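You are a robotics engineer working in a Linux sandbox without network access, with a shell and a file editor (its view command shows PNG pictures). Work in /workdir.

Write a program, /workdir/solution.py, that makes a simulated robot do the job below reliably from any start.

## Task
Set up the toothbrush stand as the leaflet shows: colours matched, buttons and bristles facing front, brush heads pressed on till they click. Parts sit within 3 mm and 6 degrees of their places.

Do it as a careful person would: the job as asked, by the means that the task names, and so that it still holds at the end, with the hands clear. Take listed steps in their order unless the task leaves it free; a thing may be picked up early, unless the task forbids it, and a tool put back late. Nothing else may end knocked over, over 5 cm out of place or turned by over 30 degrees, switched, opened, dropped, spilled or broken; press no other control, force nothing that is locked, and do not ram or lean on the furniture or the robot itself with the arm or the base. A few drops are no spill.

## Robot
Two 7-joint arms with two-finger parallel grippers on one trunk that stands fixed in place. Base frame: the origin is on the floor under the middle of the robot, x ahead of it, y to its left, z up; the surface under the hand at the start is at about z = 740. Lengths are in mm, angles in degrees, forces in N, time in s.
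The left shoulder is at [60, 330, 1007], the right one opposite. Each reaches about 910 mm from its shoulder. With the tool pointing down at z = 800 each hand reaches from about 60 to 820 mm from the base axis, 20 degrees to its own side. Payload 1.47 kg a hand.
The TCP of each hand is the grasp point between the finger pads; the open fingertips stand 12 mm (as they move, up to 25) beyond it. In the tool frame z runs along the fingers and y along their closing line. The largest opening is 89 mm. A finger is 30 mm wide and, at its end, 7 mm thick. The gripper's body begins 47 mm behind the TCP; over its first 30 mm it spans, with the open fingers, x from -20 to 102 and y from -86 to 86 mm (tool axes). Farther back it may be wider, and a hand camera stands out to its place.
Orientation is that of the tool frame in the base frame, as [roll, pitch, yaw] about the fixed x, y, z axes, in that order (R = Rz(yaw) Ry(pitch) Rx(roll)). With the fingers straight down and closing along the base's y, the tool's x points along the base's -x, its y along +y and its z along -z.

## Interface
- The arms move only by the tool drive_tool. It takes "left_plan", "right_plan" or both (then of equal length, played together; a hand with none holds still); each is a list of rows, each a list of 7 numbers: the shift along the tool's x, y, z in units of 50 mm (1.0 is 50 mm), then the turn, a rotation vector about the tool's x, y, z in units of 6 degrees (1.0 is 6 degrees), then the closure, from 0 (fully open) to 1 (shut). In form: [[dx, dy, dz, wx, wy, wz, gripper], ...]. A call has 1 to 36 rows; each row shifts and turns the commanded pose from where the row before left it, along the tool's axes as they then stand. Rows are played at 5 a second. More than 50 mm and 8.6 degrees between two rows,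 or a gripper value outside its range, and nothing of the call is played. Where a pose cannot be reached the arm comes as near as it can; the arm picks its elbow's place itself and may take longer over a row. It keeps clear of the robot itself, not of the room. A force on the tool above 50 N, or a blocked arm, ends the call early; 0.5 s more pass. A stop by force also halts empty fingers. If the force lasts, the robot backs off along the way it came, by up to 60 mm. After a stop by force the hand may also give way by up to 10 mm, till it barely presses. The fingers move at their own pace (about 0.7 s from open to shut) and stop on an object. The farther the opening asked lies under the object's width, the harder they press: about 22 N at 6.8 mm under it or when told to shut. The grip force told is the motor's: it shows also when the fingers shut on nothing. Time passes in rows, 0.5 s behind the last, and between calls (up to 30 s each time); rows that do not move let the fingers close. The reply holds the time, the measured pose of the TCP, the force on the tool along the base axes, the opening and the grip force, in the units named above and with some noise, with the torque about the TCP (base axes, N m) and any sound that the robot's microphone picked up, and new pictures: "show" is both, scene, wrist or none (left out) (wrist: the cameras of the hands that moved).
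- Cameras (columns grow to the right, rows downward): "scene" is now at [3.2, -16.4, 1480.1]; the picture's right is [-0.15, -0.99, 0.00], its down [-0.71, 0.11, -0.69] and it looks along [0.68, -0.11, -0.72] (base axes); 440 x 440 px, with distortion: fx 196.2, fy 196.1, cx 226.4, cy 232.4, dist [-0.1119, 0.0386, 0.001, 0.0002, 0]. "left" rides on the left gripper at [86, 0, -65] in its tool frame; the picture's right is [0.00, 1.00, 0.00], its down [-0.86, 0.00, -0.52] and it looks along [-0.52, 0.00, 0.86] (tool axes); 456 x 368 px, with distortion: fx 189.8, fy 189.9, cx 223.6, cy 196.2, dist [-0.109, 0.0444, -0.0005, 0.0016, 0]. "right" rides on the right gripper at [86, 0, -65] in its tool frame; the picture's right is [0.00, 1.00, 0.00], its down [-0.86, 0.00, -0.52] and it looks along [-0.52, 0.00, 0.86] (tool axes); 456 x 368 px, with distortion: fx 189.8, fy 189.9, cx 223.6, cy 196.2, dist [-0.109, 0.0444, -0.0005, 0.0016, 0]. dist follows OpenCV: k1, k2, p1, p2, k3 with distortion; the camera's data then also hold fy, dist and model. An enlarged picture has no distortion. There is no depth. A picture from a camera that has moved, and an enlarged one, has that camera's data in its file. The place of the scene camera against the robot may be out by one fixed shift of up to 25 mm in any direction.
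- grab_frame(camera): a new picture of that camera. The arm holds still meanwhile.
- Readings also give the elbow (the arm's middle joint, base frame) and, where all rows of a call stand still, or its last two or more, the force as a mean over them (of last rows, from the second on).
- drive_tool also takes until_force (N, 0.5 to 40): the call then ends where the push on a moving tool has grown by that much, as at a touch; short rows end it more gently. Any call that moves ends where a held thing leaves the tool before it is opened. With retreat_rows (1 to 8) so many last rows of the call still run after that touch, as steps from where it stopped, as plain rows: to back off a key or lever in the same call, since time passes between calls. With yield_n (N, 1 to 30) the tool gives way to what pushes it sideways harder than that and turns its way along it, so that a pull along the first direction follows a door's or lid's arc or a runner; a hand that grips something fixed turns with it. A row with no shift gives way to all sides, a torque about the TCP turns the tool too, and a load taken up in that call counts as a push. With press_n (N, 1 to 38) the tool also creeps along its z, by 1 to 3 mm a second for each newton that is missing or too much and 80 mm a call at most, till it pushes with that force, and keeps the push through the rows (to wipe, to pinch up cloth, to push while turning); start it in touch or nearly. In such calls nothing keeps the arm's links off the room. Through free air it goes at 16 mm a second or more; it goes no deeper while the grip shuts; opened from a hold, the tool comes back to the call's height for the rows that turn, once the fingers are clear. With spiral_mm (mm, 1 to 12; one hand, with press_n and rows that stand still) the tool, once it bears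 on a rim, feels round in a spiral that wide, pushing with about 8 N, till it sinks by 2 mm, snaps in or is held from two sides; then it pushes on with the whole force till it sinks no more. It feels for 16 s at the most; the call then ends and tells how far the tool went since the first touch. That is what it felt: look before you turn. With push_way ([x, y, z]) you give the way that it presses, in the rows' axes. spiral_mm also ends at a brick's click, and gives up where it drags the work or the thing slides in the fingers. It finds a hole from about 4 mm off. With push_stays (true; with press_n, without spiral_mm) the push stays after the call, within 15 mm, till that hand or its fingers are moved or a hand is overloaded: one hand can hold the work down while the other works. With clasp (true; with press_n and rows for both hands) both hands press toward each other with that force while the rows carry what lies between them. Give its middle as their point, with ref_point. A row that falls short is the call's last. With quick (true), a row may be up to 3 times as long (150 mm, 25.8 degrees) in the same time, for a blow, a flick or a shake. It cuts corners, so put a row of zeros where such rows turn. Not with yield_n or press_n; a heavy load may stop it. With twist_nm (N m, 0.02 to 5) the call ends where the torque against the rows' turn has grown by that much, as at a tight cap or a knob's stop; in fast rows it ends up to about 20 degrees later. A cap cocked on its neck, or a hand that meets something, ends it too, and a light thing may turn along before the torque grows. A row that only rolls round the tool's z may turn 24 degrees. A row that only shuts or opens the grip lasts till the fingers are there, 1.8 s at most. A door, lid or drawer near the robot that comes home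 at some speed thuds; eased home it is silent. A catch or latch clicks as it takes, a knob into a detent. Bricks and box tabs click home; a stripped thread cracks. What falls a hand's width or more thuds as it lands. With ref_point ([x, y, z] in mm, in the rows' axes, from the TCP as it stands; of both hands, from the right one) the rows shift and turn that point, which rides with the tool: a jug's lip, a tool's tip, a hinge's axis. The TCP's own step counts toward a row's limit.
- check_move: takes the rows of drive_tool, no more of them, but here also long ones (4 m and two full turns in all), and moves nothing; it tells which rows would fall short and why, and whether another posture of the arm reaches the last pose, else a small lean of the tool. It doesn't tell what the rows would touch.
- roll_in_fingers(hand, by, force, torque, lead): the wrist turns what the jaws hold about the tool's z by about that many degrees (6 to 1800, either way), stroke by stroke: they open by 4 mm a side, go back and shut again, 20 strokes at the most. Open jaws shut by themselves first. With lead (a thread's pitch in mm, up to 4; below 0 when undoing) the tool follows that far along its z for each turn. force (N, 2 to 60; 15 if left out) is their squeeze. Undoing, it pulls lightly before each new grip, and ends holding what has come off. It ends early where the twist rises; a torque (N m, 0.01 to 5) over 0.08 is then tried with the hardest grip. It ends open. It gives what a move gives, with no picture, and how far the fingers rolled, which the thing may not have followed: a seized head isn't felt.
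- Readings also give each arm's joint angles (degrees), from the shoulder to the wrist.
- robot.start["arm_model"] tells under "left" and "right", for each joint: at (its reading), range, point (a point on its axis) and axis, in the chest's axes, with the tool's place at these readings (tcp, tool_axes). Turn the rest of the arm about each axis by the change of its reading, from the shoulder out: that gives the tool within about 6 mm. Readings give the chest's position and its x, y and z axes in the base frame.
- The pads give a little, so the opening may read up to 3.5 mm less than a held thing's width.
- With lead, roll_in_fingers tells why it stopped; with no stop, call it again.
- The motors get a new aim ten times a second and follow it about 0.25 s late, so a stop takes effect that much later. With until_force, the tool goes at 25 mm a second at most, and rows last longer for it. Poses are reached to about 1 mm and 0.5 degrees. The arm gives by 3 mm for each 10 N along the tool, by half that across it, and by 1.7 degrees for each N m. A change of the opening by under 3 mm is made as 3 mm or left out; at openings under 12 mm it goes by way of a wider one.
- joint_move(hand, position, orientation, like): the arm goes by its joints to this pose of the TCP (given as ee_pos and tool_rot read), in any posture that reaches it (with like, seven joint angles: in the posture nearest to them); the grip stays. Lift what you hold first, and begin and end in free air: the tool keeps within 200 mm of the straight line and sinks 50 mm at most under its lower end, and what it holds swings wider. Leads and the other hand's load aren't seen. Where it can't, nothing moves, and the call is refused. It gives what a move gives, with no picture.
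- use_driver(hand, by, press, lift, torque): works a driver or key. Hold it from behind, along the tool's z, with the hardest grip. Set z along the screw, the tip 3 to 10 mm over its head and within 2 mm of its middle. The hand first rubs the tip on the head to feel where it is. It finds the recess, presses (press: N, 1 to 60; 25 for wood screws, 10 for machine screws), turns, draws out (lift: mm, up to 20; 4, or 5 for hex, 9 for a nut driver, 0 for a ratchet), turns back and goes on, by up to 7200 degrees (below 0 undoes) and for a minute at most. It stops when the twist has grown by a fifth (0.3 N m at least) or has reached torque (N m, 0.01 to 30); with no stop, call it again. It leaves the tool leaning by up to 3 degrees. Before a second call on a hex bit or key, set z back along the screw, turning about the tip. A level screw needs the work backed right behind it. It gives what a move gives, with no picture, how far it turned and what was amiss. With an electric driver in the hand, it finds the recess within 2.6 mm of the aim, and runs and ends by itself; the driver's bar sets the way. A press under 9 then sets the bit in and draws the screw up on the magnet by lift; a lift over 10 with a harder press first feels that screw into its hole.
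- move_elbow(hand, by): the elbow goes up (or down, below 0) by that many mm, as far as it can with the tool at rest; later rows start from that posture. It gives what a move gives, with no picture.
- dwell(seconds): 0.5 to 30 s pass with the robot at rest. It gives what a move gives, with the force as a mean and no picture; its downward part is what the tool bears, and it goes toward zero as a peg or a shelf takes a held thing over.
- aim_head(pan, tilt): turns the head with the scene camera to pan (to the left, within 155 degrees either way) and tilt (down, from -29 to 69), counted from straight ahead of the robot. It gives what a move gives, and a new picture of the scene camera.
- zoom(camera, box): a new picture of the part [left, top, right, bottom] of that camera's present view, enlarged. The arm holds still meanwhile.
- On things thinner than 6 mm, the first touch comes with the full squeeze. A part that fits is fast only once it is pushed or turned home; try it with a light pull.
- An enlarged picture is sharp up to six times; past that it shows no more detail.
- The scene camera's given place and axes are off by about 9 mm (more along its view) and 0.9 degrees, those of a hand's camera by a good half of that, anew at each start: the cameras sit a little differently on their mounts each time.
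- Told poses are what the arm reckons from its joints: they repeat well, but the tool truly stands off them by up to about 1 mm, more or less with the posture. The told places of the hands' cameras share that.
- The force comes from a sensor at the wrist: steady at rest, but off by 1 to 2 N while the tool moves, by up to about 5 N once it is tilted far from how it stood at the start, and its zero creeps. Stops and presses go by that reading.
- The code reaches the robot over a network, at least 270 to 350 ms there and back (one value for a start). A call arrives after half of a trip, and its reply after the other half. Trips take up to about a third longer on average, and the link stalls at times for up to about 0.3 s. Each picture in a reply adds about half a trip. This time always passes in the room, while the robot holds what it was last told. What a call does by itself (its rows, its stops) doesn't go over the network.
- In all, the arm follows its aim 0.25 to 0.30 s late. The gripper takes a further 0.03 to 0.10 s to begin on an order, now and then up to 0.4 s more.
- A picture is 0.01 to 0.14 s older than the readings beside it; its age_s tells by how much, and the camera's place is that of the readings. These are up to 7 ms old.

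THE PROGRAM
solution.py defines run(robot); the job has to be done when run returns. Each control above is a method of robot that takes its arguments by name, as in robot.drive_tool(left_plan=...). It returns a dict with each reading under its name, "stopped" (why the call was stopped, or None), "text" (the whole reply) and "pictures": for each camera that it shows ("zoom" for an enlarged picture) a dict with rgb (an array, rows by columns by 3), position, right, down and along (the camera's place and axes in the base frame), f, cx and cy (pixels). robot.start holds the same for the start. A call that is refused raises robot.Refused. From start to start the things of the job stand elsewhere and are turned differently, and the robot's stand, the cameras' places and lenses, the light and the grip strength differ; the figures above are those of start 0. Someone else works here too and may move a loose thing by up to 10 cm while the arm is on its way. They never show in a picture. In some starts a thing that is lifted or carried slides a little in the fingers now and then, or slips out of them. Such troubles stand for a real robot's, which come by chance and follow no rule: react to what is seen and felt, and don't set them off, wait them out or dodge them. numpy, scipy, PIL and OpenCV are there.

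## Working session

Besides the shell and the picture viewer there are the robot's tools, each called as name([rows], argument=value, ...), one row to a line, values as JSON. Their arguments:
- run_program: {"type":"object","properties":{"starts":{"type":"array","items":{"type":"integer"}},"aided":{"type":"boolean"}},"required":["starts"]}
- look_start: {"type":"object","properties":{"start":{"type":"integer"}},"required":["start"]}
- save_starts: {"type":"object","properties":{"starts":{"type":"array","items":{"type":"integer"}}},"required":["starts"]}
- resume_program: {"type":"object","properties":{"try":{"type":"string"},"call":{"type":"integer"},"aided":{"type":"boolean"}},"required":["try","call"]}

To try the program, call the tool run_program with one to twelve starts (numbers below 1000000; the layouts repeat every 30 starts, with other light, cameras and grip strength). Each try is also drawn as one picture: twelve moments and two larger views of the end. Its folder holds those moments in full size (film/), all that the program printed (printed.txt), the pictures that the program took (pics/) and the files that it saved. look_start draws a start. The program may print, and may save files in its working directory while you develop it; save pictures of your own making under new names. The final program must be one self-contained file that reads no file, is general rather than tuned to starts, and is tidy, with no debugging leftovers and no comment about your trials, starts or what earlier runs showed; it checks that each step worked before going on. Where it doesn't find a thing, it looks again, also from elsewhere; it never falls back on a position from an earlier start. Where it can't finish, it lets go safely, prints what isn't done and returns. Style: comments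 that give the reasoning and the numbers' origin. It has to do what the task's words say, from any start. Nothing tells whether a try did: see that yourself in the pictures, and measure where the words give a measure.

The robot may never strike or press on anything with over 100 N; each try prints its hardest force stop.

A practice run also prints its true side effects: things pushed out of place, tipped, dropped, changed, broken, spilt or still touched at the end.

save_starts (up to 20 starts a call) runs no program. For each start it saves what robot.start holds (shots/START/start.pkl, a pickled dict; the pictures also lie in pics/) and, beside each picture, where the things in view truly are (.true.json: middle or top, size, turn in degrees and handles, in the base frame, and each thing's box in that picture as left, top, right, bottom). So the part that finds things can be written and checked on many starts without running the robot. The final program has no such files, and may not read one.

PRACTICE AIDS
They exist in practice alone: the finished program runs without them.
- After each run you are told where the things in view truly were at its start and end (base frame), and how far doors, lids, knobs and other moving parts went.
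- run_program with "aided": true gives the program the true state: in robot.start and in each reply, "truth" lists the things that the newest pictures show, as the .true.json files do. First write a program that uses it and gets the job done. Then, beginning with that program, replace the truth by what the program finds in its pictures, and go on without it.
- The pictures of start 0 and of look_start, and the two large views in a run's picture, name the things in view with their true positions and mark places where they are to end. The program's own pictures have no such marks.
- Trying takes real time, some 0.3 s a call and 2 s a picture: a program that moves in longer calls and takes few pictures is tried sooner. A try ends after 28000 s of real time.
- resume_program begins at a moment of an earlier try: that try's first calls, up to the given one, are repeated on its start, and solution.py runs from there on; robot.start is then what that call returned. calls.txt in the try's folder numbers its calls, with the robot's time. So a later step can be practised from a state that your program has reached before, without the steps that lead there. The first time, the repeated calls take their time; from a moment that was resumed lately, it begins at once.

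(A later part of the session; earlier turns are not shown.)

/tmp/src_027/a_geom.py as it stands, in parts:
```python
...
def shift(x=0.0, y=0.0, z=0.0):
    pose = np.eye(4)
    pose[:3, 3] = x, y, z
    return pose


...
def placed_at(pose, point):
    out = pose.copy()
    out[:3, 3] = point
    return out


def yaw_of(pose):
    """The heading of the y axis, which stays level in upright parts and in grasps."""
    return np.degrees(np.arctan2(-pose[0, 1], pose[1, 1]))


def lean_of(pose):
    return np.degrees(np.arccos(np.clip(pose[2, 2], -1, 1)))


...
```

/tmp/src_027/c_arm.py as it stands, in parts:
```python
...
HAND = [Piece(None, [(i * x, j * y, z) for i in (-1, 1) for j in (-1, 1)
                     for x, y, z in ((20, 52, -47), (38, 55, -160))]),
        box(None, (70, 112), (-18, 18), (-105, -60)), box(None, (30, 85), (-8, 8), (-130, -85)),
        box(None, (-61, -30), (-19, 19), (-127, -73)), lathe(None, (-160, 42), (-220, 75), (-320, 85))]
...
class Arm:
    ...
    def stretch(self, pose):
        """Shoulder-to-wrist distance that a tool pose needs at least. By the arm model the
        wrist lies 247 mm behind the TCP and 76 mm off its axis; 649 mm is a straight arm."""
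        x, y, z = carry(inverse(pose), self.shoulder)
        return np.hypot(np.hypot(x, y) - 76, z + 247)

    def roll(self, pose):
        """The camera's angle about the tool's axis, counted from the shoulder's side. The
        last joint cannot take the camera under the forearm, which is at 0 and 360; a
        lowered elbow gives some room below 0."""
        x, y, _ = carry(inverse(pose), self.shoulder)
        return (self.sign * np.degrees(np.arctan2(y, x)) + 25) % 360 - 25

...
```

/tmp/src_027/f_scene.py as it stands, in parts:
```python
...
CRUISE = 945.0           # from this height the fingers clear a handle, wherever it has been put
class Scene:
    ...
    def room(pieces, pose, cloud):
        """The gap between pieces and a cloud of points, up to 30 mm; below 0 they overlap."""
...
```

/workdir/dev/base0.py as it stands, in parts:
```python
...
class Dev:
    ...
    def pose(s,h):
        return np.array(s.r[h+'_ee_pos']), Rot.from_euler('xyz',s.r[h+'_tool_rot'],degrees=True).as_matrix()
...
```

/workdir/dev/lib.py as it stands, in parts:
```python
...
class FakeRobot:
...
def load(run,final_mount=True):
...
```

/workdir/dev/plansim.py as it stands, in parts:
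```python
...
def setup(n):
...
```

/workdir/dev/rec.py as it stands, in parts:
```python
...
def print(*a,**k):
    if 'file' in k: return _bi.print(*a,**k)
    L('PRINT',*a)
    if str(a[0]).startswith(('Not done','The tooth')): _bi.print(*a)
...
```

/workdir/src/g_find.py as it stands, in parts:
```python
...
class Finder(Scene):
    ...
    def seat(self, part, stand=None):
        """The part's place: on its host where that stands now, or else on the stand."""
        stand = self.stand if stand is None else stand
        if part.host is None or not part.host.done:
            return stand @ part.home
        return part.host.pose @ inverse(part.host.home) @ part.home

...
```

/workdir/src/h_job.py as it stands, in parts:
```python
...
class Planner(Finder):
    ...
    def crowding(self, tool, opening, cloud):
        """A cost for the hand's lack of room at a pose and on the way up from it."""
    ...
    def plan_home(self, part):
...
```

run_program(starts=[15,16,17,18,19,20,21,22,23,24], aided=false)

```text
start 15: the program ran to its end; ended at 1755 s after 799 calls; force stops 0; side effects: none; picture: runs/028_start15/film.png
truly, at the start (base frame, mm): toothbrush handle middle [715.0, 255.0, 821.0], turned -115.0 degrees; name ring middle [515.0, 175.0, 754.0], turned -90.0 degrees; bristle hood middle [664.0, 215.0, 756.0], turned -90.0 degrees; toothbrush handle middle [715.0, 175.0, 821.0], turned -75.0 degrees; name ring middle [515.0, 335.0, 754.0], turned -90.0 degrees; bristle hood middle [577.0, 175.0, 756.0], turned -90.0 degrees; toothbrush handle middle [715.0, 335.0, 821.0], turned -60.0 degrees; name ring middle [515.0, 255.0, 754.0], turned -90.0 degrees; bristle hood middle [577.0, 335.0, 756.0], turned -90.0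 degrees; drip pan middle [510.0, -320.0, 751.0], turned -94.0 degrees; mint paste tube middle [627.0, -240.0, 806.0], turned -15.0 degrees; sand timer middle [599.0, -323.0, 787.0], turned -93.0 degrees; rinsing beaker middle [606.0, -381.0, 782.0], turned 172.0 degrees; click-on brush head middle [643.0, 335.0, 780.0], turned -90.0 degrees; click-on brush head middle [643.0, 255.0, 780.0], turned -90.0 degrees; click-on brush head middle [643.0, 175.0, 780.0], turned -90.0 degrees
truly, at the end (base frame, mm): toothbrush handle middle [626.0, 37.0, 840.0], turned -90.0 degrees; name ring middle [625.0, 37.0, 895.0], turned -90.0 degrees; bristle hood middle [622.0, 37.0, 961.0], turned -90.0 degrees; toothbrush handle middle [626.0, -35.0, 840.0], turned -91.0 degrees; name ring middle [626.0, -35.0, 895.0], turned -121.0 degrees; bristle hood middle [622.0, -35.0, 961.0], turned -91.0 degrees; toothbrush handle middle [626.0, -107.0, 840.0], turned -89.0 degrees; name ring middle [626.0, -107.0, 896.0], turned -120.0 degrees; bristle hood middle [622.0, -108.0, 961.0], turned -90.0 degrees; drip pan middle [616.0, -34.0, 753.0], turned -90.0 degrees; mint paste tube middle [690.0, 51.0, 826.0], turned -89.0 degrees; sand timer middle [691.0, -9.0, 806.0], turned -108.0 degrees; rinsing beaker middle [690.0, -88.0, 819.0], turned 165.0 degrees; click-on brush head middle [624.0, -107.0, 934.0], turned -91.0 degrees; click-on brush head middle [624.0, -35.0, 934.0], turned -91.0 degrees; click-on brush head middle [624.0, 37.0, 934.0], turned -91.0 degrees
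paste tube: no grip suits both its place and its seat
paste tube: the fingers met something
paste tube: no grip suits both its place and its seat
paste tube: the fingers met something
paste tube: it is no longer where it was
beaker: it has been moved
The toothbrush stand is set up.

start 16: the program ran to its end; ended at 917 s after 509 calls; force stops 0; side effects: none; picture: runs/028_start16/film.png
truly, at the start (base frame, mm): toothbrush handle middle [626.0, 264.0, 821.0], turned -114.0 degrees; name ring middle [427.0, 180.0, 754.0], turned -89.0 degrees; bristle hood middle [575.0, 224.0, 756.0], turned -93.0 degrees; toothbrush handle middle [627.0, 184.0, 821.0], turned -74.0 degrees; name ring middle [424.0, 340.0, 754.0], turned -89.0 degrees; bristle hood middle [516.0, 180.0, 756.0], turned -141.0 degrees; toothbrush handle middle [624.0, 344.0, 821.0], turned -59.0 degrees; name ring middle [426.0, 260.0, 754.0], turned -89.0 degrees; bristle hood middle [486.0, 341.0, 756.0], turned -89.0 degrees; drip pan middle [420.0, -330.0, 751.0], turned -88.0 degrees; mint paste tube middle [568.0, -244.0, 806.0], turned -88.0 degrees; sand timer middle [521.0, -272.0, 787.0], turned -128.0 degrees; rinsing beaker middle [518.0, -387.0, 782.0], turned -54.0 degrees; click-on brush head middle [552.0, 342.0, 780.0], turned -89.0 degrees; click-on brush head middle [554.0, 262.0, 780.0], turned -89.0 degrees; click-on brush head middle [555.0, 182.0, 780.0], turned -89.0 degrees
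truly, at the end (base frame, mm): toothbrush handle middle [526.0, 37.0, 840.0], turned -91.0 degrees; name ring middle [525.0, 37.0, 895.0], turned -104.0 degrees; bristle hood middle [522.0, 38.0, 961.0], turned -89.0 degrees; toothbrush handle middle [526.0, -35.0, 840.0], turned -90.0 degrees; name ring middle [525.0, -35.0, 895.0], turned -130.0 degrees; bristle hood middle [521.0, -35.0, 960.0], turned -89.0 degrees; toothbrush handle middle [526.0, -107.0, 840.0], turned -90.0 degrees; name ring middle [526.0, -107.0, 896.0], turned -118.0 degrees; bristle hood middle [522.0, -108.0, 961.0], turned -88.0 degrees; drip pan middle [516.0, -34.0, 753.0], turned -90.0 degrees; mint paste tube middle [590.0, 51.0, 826.0], turned -90.0 degrees; sand timer middle [591.0, -8.0, 806.0], turned -97.0 degrees; rinsing beaker middle [590.0, -89.0, 819.0], turned -24.0 degrees; click-on brush head middle [524.0, 37.0, 934.0], turned -90.0 degrees; click-on brush head middle [524.0, -35.0, 934.0], turned -90.0 degrees; click-on brush head middle [524.0, -107.0, 934.0], turned -91.0 degrees
green hood: it is no longer where it was
The toothbrush stand is set up.

start 17: the program ran to its end; ended at 867 s after 506 calls; force stops 0; side effects: none; picture: runs/028_start17/film.png
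truly, at the start (base frame, mm): toothbrush handle middle [565.0, 355.0, 821.0], turned -115.0 degrees; name ring middle [365.0, 275.0, 754.0], turned -90.0 degrees; bristle hood middle [453.0, 332.0, 756.0], turned 70.0 degrees; toothbrush handle middle [565.0, 275.0, 821.0], turned -75.0 degrees; name ring middle [365.0, 435.0, 754.0], turned -90.0 degrees; bristle hood middle [490.0, 247.0, 756.0], turned 92.0 degrees; toothbrush handle middle [565.0, 435.0, 821.0], turned -60.0 degrees; name ring middle [365.0, 355.0, 754.0], turned -90.0 degrees; bristle hood middle [427.0, 435.0, 756.0], turned -90.0 degrees; drip pan middle [384.0, -225.0, 751.0], turned -90.0 degrees; mint paste tube middle [559.0, -184.0, 806.0], turned -117.0 degrees; sand timer middle [455.0, -295.0, 787.0], turned 61.0 degrees; rinsing beaker middle [535.0, -295.0, 782.0], turned -90.0 degrees; click-on brush head middle [493.0, 435.0, 780.0], turned -90.0 degrees; click-on brush head middle [493.0, 355.0, 780.0], turned -90.0 degrees; click-on brush head middle [493.0, 275.0, 780.0], turned -90.0 degrees
truly, at the end (base frame, mm): toothbrush handle middle [476.0, 137.0, 840.0], turned -90.0 degrees; name ring middle [476.0, 137.0, 895.0], turned -104.0 degrees; bristle hood middle [472.0, 137.0, 961.0], turned 90.0 degrees; toothbrush handle middle [476.0, 65.0, 840.0], turned -90.0 degrees; name ring middle [476.0, 65.0, 896.0], turned -135.0 degrees; bristle hood middle [472.0, 65.0, 961.0], turned 90.0 degrees; toothbrush handle middle [476.0, -7.0, 840.0], turned -90.0 degrees; name ring middle [476.0, -7.0, 896.0], turned -135.0 degrees; bristle hood middle [473.0, -8.0, 961.0], turned -90.0 degrees; drip pan middle [466.0, 66.0, 753.0], turned -90.0 degrees; mint paste tube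 middle [540.0, 152.0, 826.0], turned -90.0 degrees; sand timer middle [540.0, 91.0, 806.0], turned 91.0 degrees; rinsing beaker middle [540.0, 12.0, 819.0], turned -60.0 degrees; click-on brush head middle [474.0, 137.0, 934.0], turned -90.0 degrees; click-on brush head middle [474.0, 65.0, 934.0], turned -90.0 degrees; click-on brush head middle [474.0, -7.0, 934.0], turned -90.0 degrees
The toothbrush stand is set up.

start 18: the program ran to its end; ended at 1299 s after 660 calls; force stops 0; side effects: none; picture: runs/028_start18/film.png
truly, at the start (base frame, mm): toothbrush handle middle [515.0, 205.0, 821.0], turned -115.0 degrees; name ring middle [315.0, 125.0, 754.0], turned -90.0 degrees; bristle hood middle [395.0, 233.0, 756.0], turned -77.0 degrees; toothbrush handle middle [515.0, 125.0, 821.0], turned -75.0 degrees; name ring middle [315.0, 285.0, 754.0], turned -90.0 degrees; bristle hood middle [377.0, 125.0, 756.0], turned -90.0 degrees; toothbrush handle middle [515.0, 285.0, 821.0], turned -60.0 degrees; name ring middle [315.0, 205.0, 754.0], turned -90.0 degrees; bristle hood middle [377.0, 285.0, 756.0], turned -90.0 degrees; drip pan middle [320.0, -366.0, 751.0], turned -91.0 degrees; mint paste tube middle [472.0, -288.0, 806.0], turned -91.0 degrees; sand timer middle [412.0, -312.0, 787.0], turned -172.0 degrees; rinsing beaker middle [470.0, -438.0, 782.0], turned -91.0 degrees; click-on brush head middle [443.0, 285.0, 780.0], turned -90.0 degrees; click-on brush head middle [443.0, 205.0, 780.0], turned -90.0 degrees; click-on brush head middle [443.0, 125.0, 780.0], turned -90.0 degrees
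truly, at the end (base frame, mm): toothbrush handle middle [426.0, -13.0, 840.0], turned -90.0 degrees; name ring middle [426.0, -12.0, 896.0], turned -90.0 degrees; bristle hood middle [422.0, -13.0, 961.0], turned -88.0 degrees; toothbrush handle middle [426.0, -85.0, 840.0], turned -90.0 degrees; name ring middle [427.0, -85.0, 896.0], turned -135.0 degrees; bristle hood middle [422.0, -85.0, 961.0], turned -89.0 degrees; toothbrush handle middle [426.0, -157.0, 840.0], turned -90.0 degrees; name ring middle [426.0, -157.0, 896.0], turned -120.0 degrees; bristle hood middle [422.0, -158.0, 961.0], turned -90.0 degrees; drip pan middle [314.0, -363.0, 751.0], turned -94.0 degrees; mint paste tube middle [490.0, 1.0, 826.0], turned -91.0 degrees; sand timer middle [490.0, -59.0, 806.0], turned -142.0 degrees; rinsing beaker middle [490.0, -138.0, 819.0], turned -46.0 degrees; click-on brush head middle [424.0, -13.0, 934.0], turned -90.0 degrees; click-on brush head middle [424.0, -157.0, 934.0], turned -90.0 degrees; click-on brush head middle [424.0, -85.0, 934.0], turned -90.0 degrees
drip pan: no grip suits both its place and its seat
drip pan: no grip suits both its place and its seat
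drip pan: it lies where the fingers have no room
drip pan: no grip suits both its place and its seat
drip pan: it lies where the fingers have no room
drip pan: no grip suits both its place and its seat
drip pan: it lies where the fingers have no room
drip pan: no grip suits both its place and its seat
drip pan: it lies where the fingers have no room
drip pan: no grip suits both its place and its seat
drip pan: it lies where the fingers have no room
drip pan: no grip suits both its place and its seat
drip pan: it lies where the fingers have no room
drip pan: no grip suits both its place and its seat
drip pan: it lies where the fingers have no room
drip pan: no grip suits both its place and its seat
drip pan: it lies where the fingers have no room
drip pan: no grip suits both its place and its seat
drip pan: it lies where the fingers have no room
drip pan: no grip suits both its place and its seat
drip pan: it lies where the fingers have no room
drip pan: no grip suits both its place and its seat
drip pan: it lies where the fingers have no room
drip pan: no grip suits both its place and its seat
Not done: drip pan

start 19: the program ran to its end; ended at 912 s after 516 calls; force stops 0; side effects: none; picture: runs/028_start19/film.png
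truly, at the start (base frame, mm): toothbrush handle middle [566.0, 253.0, 821.0], turned -115.0 degrees; name ring middle [366.0, 173.0, 754.0], turned -90.0 degrees; bristle hood middle [414.0, 280.0, 756.0], turned -148.0 degrees; toothbrush handle middle [566.0, 173.0, 821.0], turned -75.0 degrees; name ring middle [366.0, 333.0, 754.0], turned -90.0 degrees; bristle hood middle [428.0, 173.0, 756.0], turned -90.0 degrees; toothbrush handle middle [566.0, 333.0, 821.0], turned -60.0 degrees; name ring middle [366.0, 253.0, 754.0], turned -90.0 degrees; bristle hood middle [428.0, 333.0, 756.0], turned -90.0 degrees; drip pan middle [376.0, -315.0, 751.0], turned -90.0 degrees; mint paste tube middle [528.0, -236.0, 806.0], turned -90.0 degrees; sand timer middle [462.0, -314.0, 787.0], turned 104.0 degrees; rinsing beaker middle [527.0, -386.0, 782.0], turned -90.0 degrees; click-on brush head middle [494.0, 333.0, 780.0], turned -90.0 degrees; click-on brush head middle [494.0, 253.0, 780.0], turned -90.0 degrees; click-on brush head middle [494.0, 173.0, 780.0], turned -90.0 degrees
truly, at the end (base frame, mm): toothbrush handle middle [476.0, 37.0, 840.0], turned -91.0 degrees; name ring middle [476.0, 37.0, 896.0], turned -108.0 degrees; bristle hood middle [472.0, 37.0, 961.0], turned -90.0 degrees; toothbrush handle middle [476.0, -35.0, 840.0], turned -89.0 degrees; name ring middle [476.0, -35.0, 895.0], turned -136.0 degrees; bristle hood middle [472.0, -35.0, 961.0], turned -88.0 degrees; toothbrush handle middle [476.0, -107.0, 840.0], turned -89.0 degrees; name ring middle [476.0, -106.0, 896.0], turned -120.0 degrees; bristle hood middle [472.0, -107.0, 961.0], turned -89.0 degrees; drip pan middle [466.0, -35.0, 753.0], turned -90.0 degrees; mint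 paste tube middle [540.0, 52.0, 826.0], turned -90.0 degrees; sand timer middle [540.0, -9.0, 806.0], turned 133.0 degrees; rinsing beaker middle [540.0, -88.0, 819.0], turned -60.0 degrees; click-on brush head middle [474.0, 37.0, 934.0], turned -90.0 degrees; click-on brush head middle [474.0, -35.0, 934.0], turned -90.0 degrees; click-on brush head middle [474.0, -107.0, 934.0], turned -90.0 degrees
The toothbrush stand is set up.

start 20: the program ran to its end; ended at 956 s after 510 calls; force stops 0; side effects: none; picture: runs/028_start20/film.png
truly, at the start (base frame, mm): toothbrush handle middle [515.0, 305.0, 821.0], turned -115.0 degrees; name ring middle [315.0, 225.0, 754.0], turned -90.0 degrees; bristle hood middle [448.0, 339.0, 756.0], turned 131.0 degrees; toothbrush handle middle [515.0, 225.0, 821.0], turned -75.0 degrees; name ring middle [315.0, 385.0, 754.0], turned -90.0 degrees; bristle hood middle [377.0, 225.0, 756.0], turned -90.0 degrees; toothbrush handle middle [515.0, 385.0, 821.0], turned -60.0 degrees; name ring middle [315.0, 305.0, 754.0], turned -90.0 degrees; bristle hood middle [377.0, 385.0, 756.0], turned -90.0 degrees; drip pan middle [324.0, -262.0, 751.0], turned -93.0 degrees; mint paste tube middle [479.0, -189.0, 806.0], turned -93.0 degrees; sand timer middle [395.0, -253.0, 787.0], turned 151.0 degrees; rinsing beaker middle [471.0, -339.0, 782.0], turned -93.0 degrees; click-on brush head middle [443.0, 385.0, 780.0], turned -90.0 degrees; click-on brush head middle [443.0, 305.0, 780.0], turned -90.0 degrees; click-on brush head middle [443.0, 225.0, 780.0], turned -90.0 degrees
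truly, at the end (base frame, mm): toothbrush handle middle [426.0, 87.0, 840.0], turned -90.0 degrees; name ring middle [426.0, 87.0, 896.0], turned -106.0 degrees; bristle hood middle [422.0, 87.0, 961.0], turned 90.0 degrees; toothbrush handle middle [426.0, 15.0, 840.0], turned -90.0 degrees; bristle hood middle [423.0, 14.0, 961.0], turned -91.0 degrees; toothbrush handle middle [427.0, -57.0, 840.0], turned -89.0 degrees; bristle hood middle [423.0, -57.0, 961.0], turned -89.0 degrees; drip pan middle [416.0, 15.0, 753.0], turned -90.0 degrees; mint paste tube middle [490.0, 102.0, 826.0], turned -90.0 degrees; sand timer middle [490.0, 42.0, 806.0], turned -179.0 degrees; rinsing beaker middle [490.0, -39.0, 819.0], turned -63.0 degrees; click-on brush head middle [424.0, 87.0, 934.0], turned -90.0 degrees; click-on brush head middle [424.0, 15.0, 934.0], turned -90.0 degrees; click-on brush head middle [424.0, -57.0, 934.0], turned -90.0 degrees; brush parts tray middle [414.0, 305.0, 749.0], turned -90.0 degrees; brush extras tray middle [405.0, -266.0, 748.0], turned -93.0 degrees
The toothbrush stand is set up.

start 21: the program ran to its end; ended at 977 s after 561 calls; force stops 0; side effects: none; picture: runs/028_start21/film.png
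truly, at the start (base frame, mm): toothbrush handle middle [565.0, 305.0, 821.0], turned -115.0 degrees; name ring middle [365.0, 225.0, 754.0], turned -90.0 degrees; bristle hood middle [460.0, 245.0, 756.0], turned -18.0 degrees; toothbrush handle middle [565.0, 225.0, 821.0], turned -75.0 degrees; name ring middle [365.0, 385.0, 754.0], turned -90.0 degrees; bristle hood middle [427.0, 225.0, 756.0], turned -90.0 degrees; toothbrush handle middle [565.0, 385.0, 821.0], turned -60.0 degrees; name ring middle [365.0, 305.0, 754.0], turned -90.0 degrees; bristle hood middle [427.0, 385.0, 756.0], turned -90.0 degrees; drip pan middle [373.0, -269.0, 751.0], turned -97.0 degrees; mint paste tube middle [471.0, -191.0, 806.0], turned -83.0 degrees; sand timer middle [454.0, -314.0, 787.0], turned 71.0 degrees; rinsing beaker middle [523.0, -289.0, 782.0], turned -18.0 degrees; click-on brush head middle [493.0, 385.0, 780.0], turned -90.0 degrees; click-on brush head middle [493.0, 305.0, 780.0], turned -90.0 degrees; click-on brush head middle [493.0, 225.0, 780.0], turned -90.0 degrees
truly, at the end (base frame, mm): toothbrush handle middle [476.0, 87.0, 840.0], turned -90.0 degrees; name ring middle [476.0, 87.0, 896.0], turned -105.0 degrees; bristle hood middle [473.0, 87.0, 961.0], turned -89.0 degrees; toothbrush handle middle [476.0, 15.0, 840.0], turned -90.0 degrees; name ring middle [476.0, 15.0, 896.0], turned -135.0 degrees; bristle hood middle [473.0, 15.0, 961.0], turned -89.0 degrees; toothbrush handle middle [476.0, -57.0, 840.0], turned -89.0 degrees; name ring middle [477.0, -57.0, 896.0], turned -133.0 degrees; bristle hood middle [472.0, -57.0, 961.0], turned -90.0 degrees; drip pan middle [466.0, 16.0, 753.0], turned -90.0 degrees; mint paste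 tube middle [540.0, 102.0, 826.0], turned -90.0 degrees; sand timer middle [540.0, 42.0, 806.0], turned 101.0 degrees; rinsing beaker middle [540.0, -39.0, 819.0], turned 12.0 degrees; click-on brush head middle [474.0, 87.0, 934.0], turned -90.0 degrees; click-on brush head middle [474.0, -57.0, 934.0], turned -91.0 degrees; click-on brush head middle [474.0, 15.0, 934.0], turned -90.0 degrees
The toothbrush stand is set up.

start 22: the program ran to its end; ended at 872 s after 501 calls; force stops 0; side effects: none; picture: runs/028_start22/film.png
truly, at the start (base frame, mm): toothbrush handle middle [565.0, 305.0, 821.0], turned -115.0 degrees; name ring middle [365.0, 225.0, 754.0], turned -90.0 degrees; bristle hood middle [438.0, 283.0, 756.0], turned 78.0 degrees; toothbrush handle middle [565.0, 225.0, 821.0], turned -75.0 degrees; name ring middle [365.0, 385.0, 754.0], turned -90.0 degrees; bristle hood middle [427.0, 225.0, 756.0], turned -90.0 degrees; toothbrush handle middle [565.0, 385.0, 821.0], turned -60.0 degrees; name ring middle [365.0, 305.0, 754.0], turned -90.0 degrees; bristle hood middle [427.0, 385.0, 756.0], turned -90.0 degrees; drip pan middle [378.0, -283.0, 751.0], turned -87.0 degrees; mint paste tube middle [483.0, -201.0, 806.0], turned -44.0 degrees; sand timer middle [529.0, -272.0, 787.0], turned -87.0 degrees; rinsing beaker middle [532.0, -346.0, 782.0], turned -87.0 degrees; click-on brush head middle [493.0, 385.0, 780.0], turned -90.0 degrees; click-on brush head middle [493.0, 305.0, 780.0], turned -90.0 degrees; click-on brush head middle [493.0, 225.0, 780.0], turned -90.0 degrees
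truly, at the end (base frame, mm): toothbrush handle middle [476.0, 87.0, 840.0], turned -92.0 degrees; name ring middle [476.0, 87.0, 895.0], turned -106.0 degrees; bristle hood middle [472.0, 86.0, 961.0], turned 90.0 degrees; toothbrush handle middle [476.0, 15.0, 840.0], turned -90.0 degrees; name ring middle [476.0, 15.0, 895.0], turned -137.0 degrees; bristle hood middle [473.0, 15.0, 961.0], turned -90.0 degrees; toothbrush handle middle [476.0, -57.0, 840.0], turned -89.0 degrees; name ring middle [476.0, -57.0, 895.0], turned -136.0 degrees; bristle hood middle [473.0, -58.0, 961.0], turned -88.0 degrees; drip pan middle [466.0, 15.0, 753.0], turned -90.0 degrees; mint paste tube middle [540.0, 101.0, 826.0], turned -90.0 degrees; sand timer middle [540.0, 41.0, 806.0], turned -57.0 degrees; rinsing beaker middle [540.0, -39.0, 819.0], turned -57.0 degrees; click-on brush head middle [474.0, 87.0, 934.0], turned -90.0 degrees; click-on brush head middle [474.0, -57.0, 934.0], turned -90.0 degrees; click-on brush head middle [474.0, 15.0, 934.0], turned -90.0 degrees
The toothbrush stand is set up.

start 23: the program ran to its end; ended at 968 s after 528 calls; force stops 0; side effects: none; picture: runs/028_start23/film.png
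truly, at the start (base frame, mm): toothbrush handle middle [566.0, 299.0, 821.0], turned -115.0 degrees; name ring middle [366.0, 219.0, 754.0], turned -90.0 degrees; bristle hood middle [428.0, 263.0, 756.0], turned 119.0 degrees; toothbrush handle middle [566.0, 219.0, 821.0], turned -75.0 degrees; name ring middle [366.0, 379.0, 754.0], turned -90.0 degrees; bristle hood middle [428.0, 219.0, 756.0], turned -90.0 degrees; toothbrush handle middle [566.0, 379.0, 821.0], turned -60.0 degrees; name ring middle [366.0, 299.0, 754.0], turned -90.0 degrees; bristle hood middle [428.0, 379.0, 756.0], turned -90.0 degrees; drip pan middle [384.0, -275.0, 751.0], turned -90.0 degrees; mint paste tube middle [480.0, -192.0, 806.0], turned 24.0 degrees; sand timer middle [505.0, -285.0, 787.0], turned -57.0 degrees; rinsing beaker middle [535.0, -345.0, 782.0], turned -90.0 degrees; click-on brush head middle [494.0, 379.0, 780.0], turned -90.0 degrees; click-on brush head middle [494.0, 299.0, 780.0], turned -90.0 degrees; click-on brush head middle [494.0, 219.0, 780.0], turned -90.0 degrees
truly, at the end (base frame, mm): toothbrush handle middle [476.0, 87.0, 840.0], turned -90.0 degrees; name ring middle [476.0, 88.0, 896.0], turned -105.0 degrees; bristle hood middle [472.0, 87.0, 961.0], turned 91.0 degrees; toothbrush handle middle [476.0, 15.0, 840.0], turned -90.0 degrees; name ring middle [476.0, 15.0, 896.0], turned -134.0 degrees; bristle hood middle [472.0, 15.0, 961.0], turned -89.0 degrees; toothbrush handle middle [477.0, -57.0, 840.0], turned -90.0 degrees; name ring middle [477.0, -56.0, 896.0], turned -134.0 degrees; bristle hood middle [472.0, -56.0, 961.0], turned -89.0 degrees; drip pan middle [466.0, 16.0, 753.0], turned -90.0 degrees; mint paste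 tube middle [540.0, 101.0, 826.0], turned -90.0 degrees; sand timer middle [540.0, 41.0, 806.0], turned -27.0 degrees; rinsing beaker middle [541.0, -39.0, 819.0], turned -60.0 degrees; click-on brush head middle [474.0, 87.0, 934.0], turned -91.0 degrees; click-on brush head middle [474.0, 15.0, 934.0], turned -90.0 degrees; click-on brush head middle [475.0, -57.0, 934.0], turned -91.0 degrees
The toothbrush stand is set up.

start 24: the program ran to its end; ended at 1813 s after 878 calls; force stops 0; side effects: none; picture: runs/028_start24/film.png
truly, at the start (base frame, mm): toothbrush handle middle [565.0, 305.0, 821.0], turned -115.0 degrees; name ring middle [365.0, 225.0, 754.0], turned -90.0 degrees; bristle hood middle [429.0, 346.0, 756.0], turned -86.0 degrees; toothbrush handle middle [565.0, 225.0, 821.0], turned -75.0 degrees; name ring middle [365.0, 385.0, 754.0], turned -90.0 degrees; bristle hood middle [419.0, 227.0, 756.0], turned -177.0 degrees; toothbrush handle middle [565.0, 385.0, 821.0], turned -60.0 degrees; name ring middle [365.0, 305.0, 754.0], turned -90.0 degrees; bristle hood middle [427.0, 385.0, 756.0], turned -90.0 degrees; drip pan middle [376.0, -271.0, 751.0], turned -91.0 degrees; mint paste tube middle [498.0, -195.0, 806.0], turned 22.0 degrees; sand timer middle [476.0, -278.0, 787.0], turned 58.0 degrees; rinsing beaker middle [526.0, -343.0, 782.0], turned -91.0 degrees; click-on brush head middle [493.0, 385.0, 780.0], turned -90.0 degrees; click-on brush head middle [493.0, 305.0, 780.0], turned -90.0 degrees; click-on brush head middle [493.0, 225.0, 780.0], turned -90.0 degrees
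truly, at the end (base frame, mm): toothbrush handle middle [629.0, 207.0, 758.0], turned -12.0 degrees; name ring middle [365.0, 225.0, 754.0], turned -90.0 degrees; bristle hood middle [429.0, 346.0, 756.0], turned -86.0 degrees; toothbrush handle middle [476.0, 15.0, 840.0], turned -90.0 degrees; name ring middle [476.0, 15.0, 895.0], turned -135.0 degrees; bristle hood middle [473.0, 14.0, 961.0], turned 90.0 degrees; toothbrush handle middle [476.0, -57.0, 840.0], turned -89.0 degrees; name ring middle [476.0, -56.0, 895.0], turned -135.0 degrees; bristle hood middle [473.0, -57.0, 961.0], turned -89.0 degrees; drip pan middle [466.0, 14.0, 753.0], turned -90.0 degrees; mint paste tube middle [540.0, 101.0, 826.0], turned -90.0 degrees; sand timer middle [541.0, 42.0, 806.0], turned 88.0 degrees; rinsing beaker middle [540.0, -39.0, 819.0], turned -61.0 degrees; click-on brush head middle [492.0, 385.0, 780.0], turned -90.0 degrees; click-on brush head middle [474.0, 15.0, 934.0], turned -91.0 degrees; click-on brush head middle [474.0, -57.0, 934.0], turned -91.0 degrees
blue handle: it has slid in the fingers
blue handle: stopped in row 5 (left hand): the held thing left the tool; the commanded pose is now the measured one
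blue handle: it lies where the fingers have no room
blue handle: it lies where the fingers have no room
blue handle: it lies where the fingers have no room
blue handle: it lies where the fingers have no room
blue handle: it lies where the fingers have no room
blue handle: it lies where the fingers have no room
blue handle: it lies where the fingers have no room
blue handle: it lies where the fingers have no room
blue handle: it lies where the fingers have no room
blue handle: it lies where the fingers have no room
blue handle: it lies where the fingers have no room
blue handle: it lies where the fingers have no room
blue handle: it lies where the fingers have no room
blue handle: it lies where the fingers have no room
blue handle: it lies where the fingers have no room
blue handle: it lies where the fingers have no room
blue handle: it lies where the fingers have no room
blue handle: it lies where the fingers have no room
blue handle: it lies where the fingers have no room
blue handle: it lies where the fingers have no room
blue handle: it lies where the fingers have no room
blue handle: it lies where the fingers have no room
blue handle: it lies where the fingers have no room
Not done: blue handle, blue name ring, blue handle's brush head, blue hood
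```

save_starts(starts=[15,16,17,18,19,20,21,22,23,24])

```text
shots/15: start.pkl, pics/000_scene.true.json, pics/000_right.true.json, pics/000_left.true.json
shots/16: start.pkl, pics/000_scene.true.json, pics/000_right.true.json, pics/000_left.true.json
shots/17: start.pkl, pics/000_scene.true.json, pics/000_right.true.json, pics/000_left.true.json
shots/18: start.pkl, pics/000_scene.true.json, pics/000_right.true.json, pics/000_left.true.json
shots/19: start.pkl, pics/000_scene.true.json, pics/000_right.true.json, pics/000_left.true.json
shots/20: start.pkl, pics/000_scene.true.json, pics/000_right.true.json, pics/000_left.true.json
shots/21: start.pkl, pics/000_scene.true.json, pics/000_right.true.json, pics/000_left.true.json
shots/22: start.pkl, pics/000_scene.true.json, pics/000_right.true.json, pics/000_left.true.json
shots/23: start.pkl, pics/000_scene.true.json, pics/000_right.true.json, pics/000_left.true.json
shots/24: start.pkl, pics/000_scene.true.json, pics/000_right.true.json, pics/000_left.true.json
```

```bash
cd /workdir; cat dev/plansim.py dev/truth.py; ls runs/028_start24 runs/028_start24/film; ls runs/028_start24/pics | head -5; ls runs/028_start24/pics | wc -l
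```

```text
from lib import *
KIND={'Pan':'drip pan','Tube':'paste tube','Timer':'sand timer','Beaker':'beaker','Handle':'toothbrush handle','Ring':'name ring','Head':'brush head','Hood':'bristle hood'}
def setup(n):
    job=Job(FakeRobot(n)); T=truth(n)
    hs=sorted([t for t in T if 'toothbrush handle' in t['name']],key=lambda t:t['centre'][1])
    job.stand=shift(round((hs[1]['centre'][0]-(0 if n<3 else 88.6-0)-(98 if n<3 else 0)-26.4)/50)*50+26.4,round((hs[1]['centre'][1]-255)/50)*50-35.6,781)
    used=set()
    for p in job.parts:
        ts=sorted([t for t in T if KIND[type(p).__name__] in t['name'] and id(t) not in used],key=lambda t:t['centre'][1])
        t=ts[0]; used.add(id(t))
        R=turn(z=t['yaw']+90); c=np.array(t['centre'])-carry(R,p.middle)
        p.pose=placed_at(R,c); p.sure=p.faced=True
    for a in job.arms: a.can_follow=lambda *g:True; a.joints[2]=0; a.tool=a.aim=a.park.copy()
    job.make_way=lambda arm:None
    return job
if __name__=='__main__':
  for n in map(int,sys.argv[1].split(',')):
    job=setup(n); out=[]
    for p in job.parts:
        c=job.plan_home(p)
        if c is None: out.append(p.name+' NONE')
        else:
            arm,g,goal=c; pick=p.pose@g; place=goal@g
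            tilt=180-lean_of(pick); tilt*=np.sign(pick[2,0])*-1 if tilt>1 else 1
            out.append('%s:%s y%d/%d t%d s%d/%d r%d/%d'%(p.name[0]+p.name.split()[-1][:4],arm.side[0],yaw_of(pick),yaw_of(place),round(tilt),arm.stretch(placed_at(pick,(*pick[:2,3],945))),arm.stretch(shift(z=35)@place),arm.roll(pick),arm.roll(place)))
            if len(sys.argv)>2:
                arm.aim=pick; arm.load=p; arm.held=inverse(g); arm.opening=p.width; p.sure=False; t0=time.time()
                r=job.route(arm,shift(*-(p.travel+GAP)*job.way(p))@place,low=True)
                out[-1]=out[-1].split()[0]+' %.1fs '%(time.time()-t0)+'>'.join('%d,%d,%d'%(*(q[:2,3]-job.stand[:2,3]),job.lowest(p.pieces,q@arm.held)-740) for q in r[:-1])+'\n'
                arm.load=None; p.sure=True; arm.aim=arm.park
            p.pose=goal
        p.done=True
    print(n,job.stand[:2,3],' | '.join(out))
import json,numpy as np
def truth(n):
    T={}
    for c in ('scene','left','right'):
        for t in json.load(open(f'/workdir/shots/{n}/pics/000_{c}.true.json'))['things']:
            if 'centre' in t: T[(t['name'],tuple(t['centre']))]=t
    return [t for k,t in sorted(T.items())]
runs/028_start24:
calls.txt
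film
film.png
pics
printed.txt
solution.py

runs/028_start24/film:
00_0s.png
01_40s.png
02_118s.png
03_179s.png
04_289s.png
05_408s.png
06_635s.png
07_872s.png
08_1074s.png
09_1263s.png
10_1558s.png
11_1813s.png
000_left.json
000_left.png
000_right.json
000_right.png
000_scene.json
358
```

View /workdir/runs/028_start24/film.png

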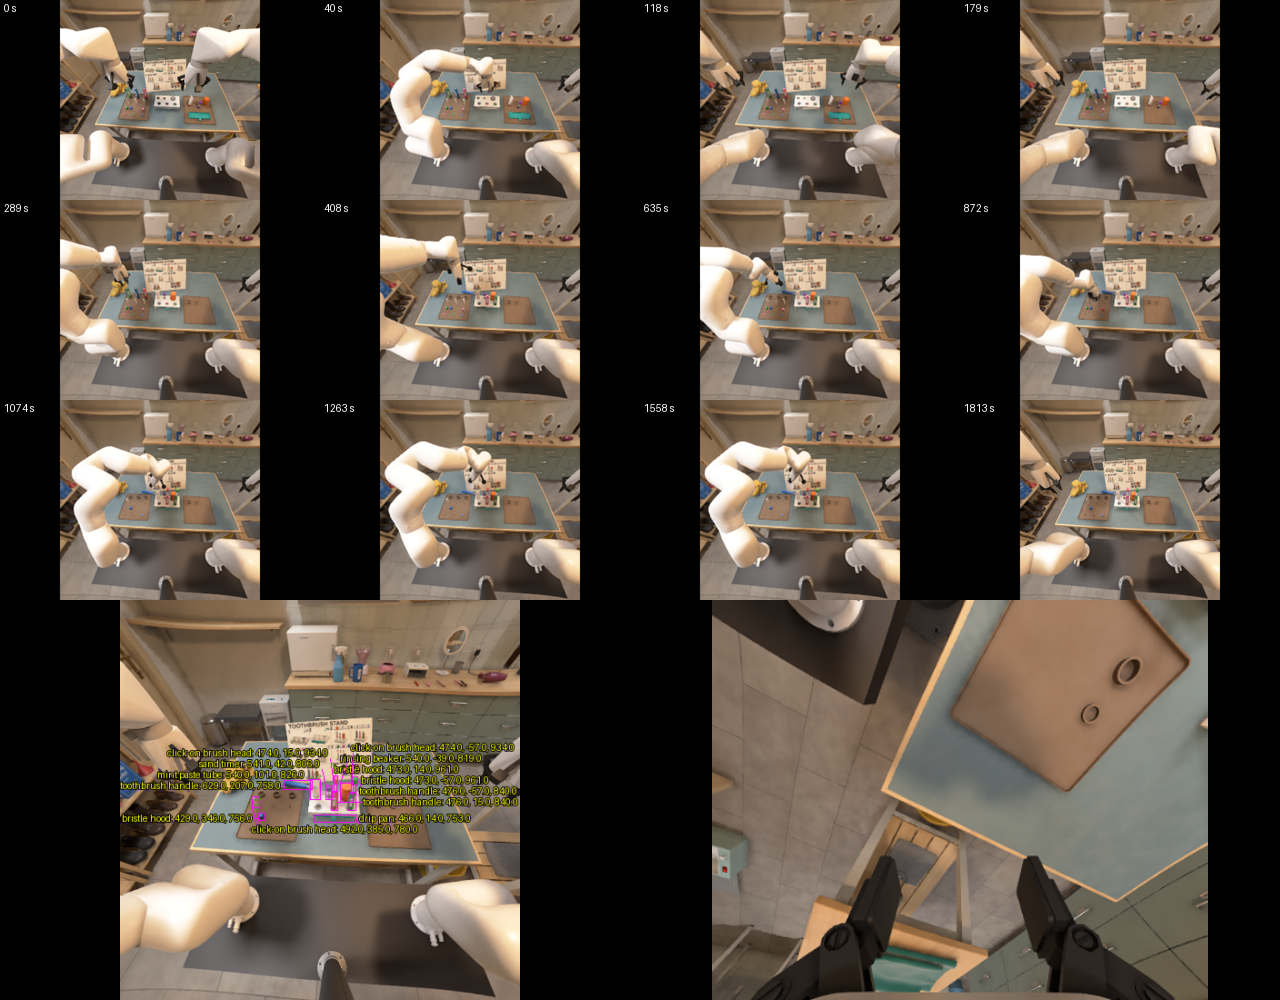

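```bash
cd /workdir; python3 - <<'E'
import json,glob,collections
c=collections.Counter()
for f in glob.glob('shots/*/pics/000_*.true.json'):
    d=json.load(open(f))
    for t in d['things']: c[t['name']]+=1
print(c); print(d.keys())
E
ls runs/028_start24/pics | grep zoom.png | sed -n 28,60p | tr '\n' ' '; cat montage.py; ls shots
```

```text
Counter({'toothbrush handle': 225, 'name ring': 225, 'bristle hood': 225, 'click-on brush head': 225, 'drip pan': 75, 'mint paste tube': 75, 'sand timer': 75, 'rinsing beaker': 75})
dict_keys(['time_s', 'things'])
136_zoom.png 139_zoom.png 147_zoom.png 155_zoom.png 159_zoom.png 162_zoom.png 170_zoom.png 178_zoom.png 184_zoom.png 187_zoom.png 196_zoom.png 203_zoom.png 207_zoom.png 211_zoom.png 214_zoom.png 222_zoom.png 229_zoom.png 232_zoom.png 237_zoom.png 240_zoom.png 253_zoom.png 256_zoom.png 259_zoom.png 263_zoom.png 266_zoom.png 274_zoom.png 277_zoom.png 286_zoom.png 294_zoom.png 297_zoom.png 306_zoom.png 313_zoom.png 316_zoom.png import sys, cv2, numpy as np
def montage(files, out, cols=3, w=None, labels=True):
    ims=[cv2.imread(f) if isinstance(f,str) else f for f in files]
    if w: ims=[cv2.resize(i,(w,int(i.shape[0]*w/i.shape[1])),interpolation=cv2.INTER_CUBIC if w>i.shape[1] else cv2.INTER_AREA) for i in ims]
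    H=max(i.shape[0] for i in ims); W=max(i.shape[1] for i in ims)
    rows=(len(ims)+cols-1)//cols
    M=np.zeros((rows*H,cols*W,3),np.uint8)
    for k,i in enumerate(ims):
        i=i.copy()
        if labels and isinstance(files[k],str): cv2.putText(i,'/'.join(files[k].split('/')[-3::2])[-30:],(3,14),0,0.45,(0,255,255),1)
        M[(k//cols)*H:(k//cols)*H+i.shape[0],(k%cols)*W:(k%cols)*W+i.shape[1]]=i
    cv2.imwrite(out,M)
if __name__=='__main__':
    montage(sys.argv[4:],sys.argv[1],int(sys.argv[2]),int(sys.argv[3]) or None)
0
1
10
11
12
13
14
15
16
17
18
19
2
20
21
22
23
24
3
4
5
6
7
8
9
```

```bash
cd /workdir/dev; export OMP_NUM_THREADS=1; python3 plansim.py 15,18
```

```text
15 [626.4 -35.6] dpan:r y-4/0 t0 s382/521 r5/29 | paste tube NONE | stime:r y117/179 t-16 s466/578 r249/209 | bbeak:r y156/179 t-8 s471/576 r198/201 | ghand:l y14/0 t24 s528/572 r33/43 | phand:l y135/160 t-8 s582/580 r140/193 | bhand:l y59/29 t8 s589/562 r61/59 | gring:l y180/149 t-16 s371/591 r202/188 | pring:l y180/149 t-8 s389/589 r190/182 | bring:l y89/59 t0 s421/594 r89/87 | ghead:l y180/180 t-24 s451/596 r199/221 | phead:l y180/180 t-16 s469/582 r188/214 | bhead:l y180/180 t-8 s501/578 r179/208 | ghood:l y180/180 t-24 s390/598 r202/221 | phood:l y180/180 t-16 s494/585 r192/214 | bhood:l y180/180 t-8 s439/582 r179/208
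18 [426.4 -85.6] drip pan NONE | ptube:r y-91/-90 t0 s385/489 r96/127 | stime:r y82/105 t0 s332/451 r279/287 | bbeak:r y58/105 t0 s394/413 r286/278 | ghand:l y25/9 t0 s462/555 r49/63 | phand:l y4/29 t0 s437/502 r20/78 | bhand:l y59/30 t0 s424/453 r65/73 | gring:l y180/165 t0 s311/567 r218/218 | pring:l y180/165 t0 s278/515 r206/213 | bring:l y89/59 t0 s260/467 r100/103 | ghead:l y180/180 t0 s403/586 r208/233 | phead:l y180/180 t0 s375/536 r198/228 | bhead:l y180/180 t0 s360/490 r186/223 | ghood:l y180/180 t0 s353/592 r212/233 | phood:l y-167/180 t0 s329/542 r209/228 | bhood:l y180/180 t0 s306/497 r188/223
```

```bash
cd /workdir/dev; export OMP_NUM_THREADS=1; cat > t36.py <<'E'
from plansim import *
def why(job,p):
    old=job.plan
    def plan(part,moves,opening,sliding=False):
        cloud=job.cloud(part,part.host)
        for cost,g,goals in moves:
            pick=part.pose@g; above=placed_at(pick,(*pick[:2,3],max(CRUISE,pick[2,3])))
            for arm in job.arms:
                if arm.stretch(pick)>700: continue
                for ex,goal in goals[:2]:
                    place=goal@g
                    tilt=(180-lean_of(pick))*(-np.sign(pick[2,0]))
                    print(arm.side,'yaw %4.0f tilt %3.0f'%(yaw_of(pick),tilt),'stretch %.0f %.0f %.0f'%(arm.stretch(pick),arm.stretch(above),arm.stretch(shift(z=35)@place)),'roll %.0f %.0f %.0f'%(arm.roll(pick),arm.roll(above),arm.roll(shift(z=35)@place)),'self %.0f'%job.room(HAND,g,part.cloud),'crowd %.1f %.1f'%(job.crowding(pick,opening,cloud),job.crowding(place,opening,cloud)))
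    job.plan=plan; job.plan_home(p); job.plan=old
if __name__=='__main__':
    job=setup(18); why(job,job.parts[0]); print()
    job=setup(15); job.parts[0].pose=job.seat(job.parts[0]); why(job,job.parts[1])
    print(FakeRobot(18).start['arm_model']['right'])
E
python3 t36.py
```

```text
right yaw   -1 tilt -24 stretch 263 326 423 roll -6 -8 33 self 30 crowd 0.0 inf
left yaw   -1 tilt -24 stretch 696 718 524 roll 66 70 48 self 30 crowd 0.0 inf
right yaw   -1 tilt -16 stretch 224 297 391 roll -6 -8 34 self 30 crowd 0.0 inf
left yaw   -1 tilt -16 stretch 681 705 499 roll 67 70 49 self 30 crowd 0.0 inf
right yaw   -1 tilt  -8 stretch 186 267 359 roll -7 -8 35 self 30 crowd 0.0 inf
left yaw   -1 tilt  -8 stretch 666 692 473 roll 69 71 50 self 30 crowd 0.0 inf
right yaw   -1 tilt   0 stretch 148 236 328 roll -8 -8 38 self 30 crowd 0.0 1.9
left yaw   -1 tilt   0 stretch 654 679 449 roll 71 71 53 self 30 crowd 0.0 1.9
right yaw   -1 tilt   8 stretch 111 205 298 roll -10 -9 41 self 30 crowd 0.0 2.2
left yaw   -1 tilt   8 stretch 643 667 427 roll 74 72 56 self 30 crowd 0.0 2.2
right yaw   -1 tilt  16 stretch 80 173 272 roll -12 -9 45 self 30 crowd 0.0 2.6
left yaw   -1 tilt  16 stretch 634 656 408 roll 77 74 59 self 30 crowd 0.0 2.6
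right yaw   -1 tilt  24 stretch 60 142 248 roll -17 -11 50 self 30 crowd 0.0 2.6
left yaw   -1 tilt  24 stretch 627 646 391 roll 81 75 64 self 30 crowd 0.0 2.6
right yaw  179 tilt -24 stretch 60 142 248 roll 163 169 230 self 30 crowd 0.0 2.6
left yaw  179 tilt -24 stretch 627 646 391 roll 261 255 244 self 30 crowd 0.0 2.6
right yaw  179 tilt -16 stretch 80 173 272 roll 168 171 225 self 30 crowd 0.0 2.6
left yaw  179 tilt -16 stretch 634 656 408 roll 257 254 239 self 30 crowd 0.0 2.6
right yaw  179 tilt  -8 stretch 111 205 298 roll 170 171 221 self 30 crowd 0.0 2.2
left yaw  179 tilt  -8 stretch 643 667 427 roll 254 252 236 self 30 crowd 0.0 2.2
right yaw  179 tilt   0 stretch 148 236 328 roll 172 172 218 self 30 crowd 0.0 1.9
left yaw  179 tilt   0 stretch 654 679 449 roll 251 251 233 self 30 crowd 0.0 1.9
right yaw  179 tilt   8 stretch 186 267 359 roll 173 172 215 self 30 crowd 0.0 inf
left yaw  179 tilt   8 stretch 666 692 473 roll 249 251 230 self 30 crowd 0.0 inf
right yaw  179 tilt  16 stretch 224 297 391 roll 174 172 214 self 30 crowd 0.0 inf
left yaw  179 tilt  16 stretch 681 705 499 roll 247 250 229 self 30 crowd 0.0 inf
right yaw  179 tilt  24 stretch 263 326 423 roll 174 172 213 self 30 crowd 0.0 inf
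left yaw  179 tilt  24 stretch 696 718 524 roll 246 250 228 self 30 crowd 0.0 inf

right yaw  165 tilt -24 stretch 410 430 737 roll 210 208 302 self 27 crowd 0.0 0.0
left yaw  165 tilt -24 stretch 644 657 590 roll 215 214 108 self 27 crowd 0.0 0.0
right yaw  165 tilt -16 stretch 440 463 717 roll 207 206 302 self 28 crowd 0.0 0.0
left yaw  165 tilt -16 stretch 672 687 603 roll 213 212 111 self 28 crowd 0.0 0.0
right yaw  165 tilt  -8 stretch 473 497 697 roll 205 205 302 self 30 crowd 0.0 0.0
right yaw  165 tilt   0 stretch 507 531 677 roll 204 204 301 self 30 crowd 0.0 0.0
right yaw  165 tilt   8 stretch 542 566 658 roll 203 204 300 self 30 crowd 0.0 0.0
right yaw  165 tilt  16 stretch 577 600 639 roll 203 204 298 self 28 crowd 0.0 0.0
right yaw  165 tilt  24 stretch 611 632 623 roll 203 205 296 self 27 crowd 0.0 0.0
right yaw  -15 tilt -24 stretch 611 632 623 roll 23 25 116 self 27 crowd 0.0 0.0
right yaw  -15 tilt -16 stretch 577 600 639 roll 23 24 118 self 28 crowd 0.0 0.0
right yaw  -15 tilt  -8 stretch 542 566 658 roll 23 24 120 self 30 crowd 0.0 0.0
right yaw  -15 tilt   0 stretch 507 531 677 roll 24 24 121 self 30 crowd 0.0 0.0
right yaw  -15 tilt   8 stretch 473 497 697 roll 25 25 122 self 30 crowd 0.0 0.0
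right yaw  -15 tilt  16 stretch 440 463 717 roll 27 26 122 self 28 crowd 0.0 1.3
left yaw  -15 tilt  16 stretch 672 687 603 roll 33 32 291 self 28 crowd 0.0 1.3
right yaw  -15 tilt  24 stretch 410 430 737 roll 30 28 122 self 27 crowd 0.0 1.6
left yaw  -15 tilt  24 stretch 644 657 590 roll 35 34 288 self 27 crowd 0.0 1.6
{'at': [81.84, -28.69, -46.59, 114.44, -20.49, 86.36, -139.63], 'range': [[-175.0, 175.0], [-116.0, 118.0], [-175.0, 175.0], [-3.0, 181.0], [-175.0, 175.0], [-95.0, 178.0], [-175.0, 175.0]], 'point': [[60.0, -330.0, 0.0], [60.0, -330.0, 0.0], [40.0, -469.2, 257.0], [82.3, -443.3, 274.3], [363.8, -239.8, 325.4], [363.8, -239.8, 325.4], [421.9, -190.6, 228.5]], 'axis': [[0.0, 0.0, 1.0], [-0.9899, 0.142, 0.0], [-0.0682, -0.4752, 0.8772], [-0.5898, 0.7284, 0.3488], [0.7608, 0.646, -0.0626], [-0.6473, 0.7623, -0.0007], [0.0012, 0.0001, -1.0]], 'slides': [False, False, False, False, False, False, False], 'tcp': [422.1, -190.6, 78.7], 'tool_axes': [[-1.0, 0.0005, -0.0012], [0.0005, 1.0, 0.0001], [0.0012, 0.0001, -1.0]]}
```

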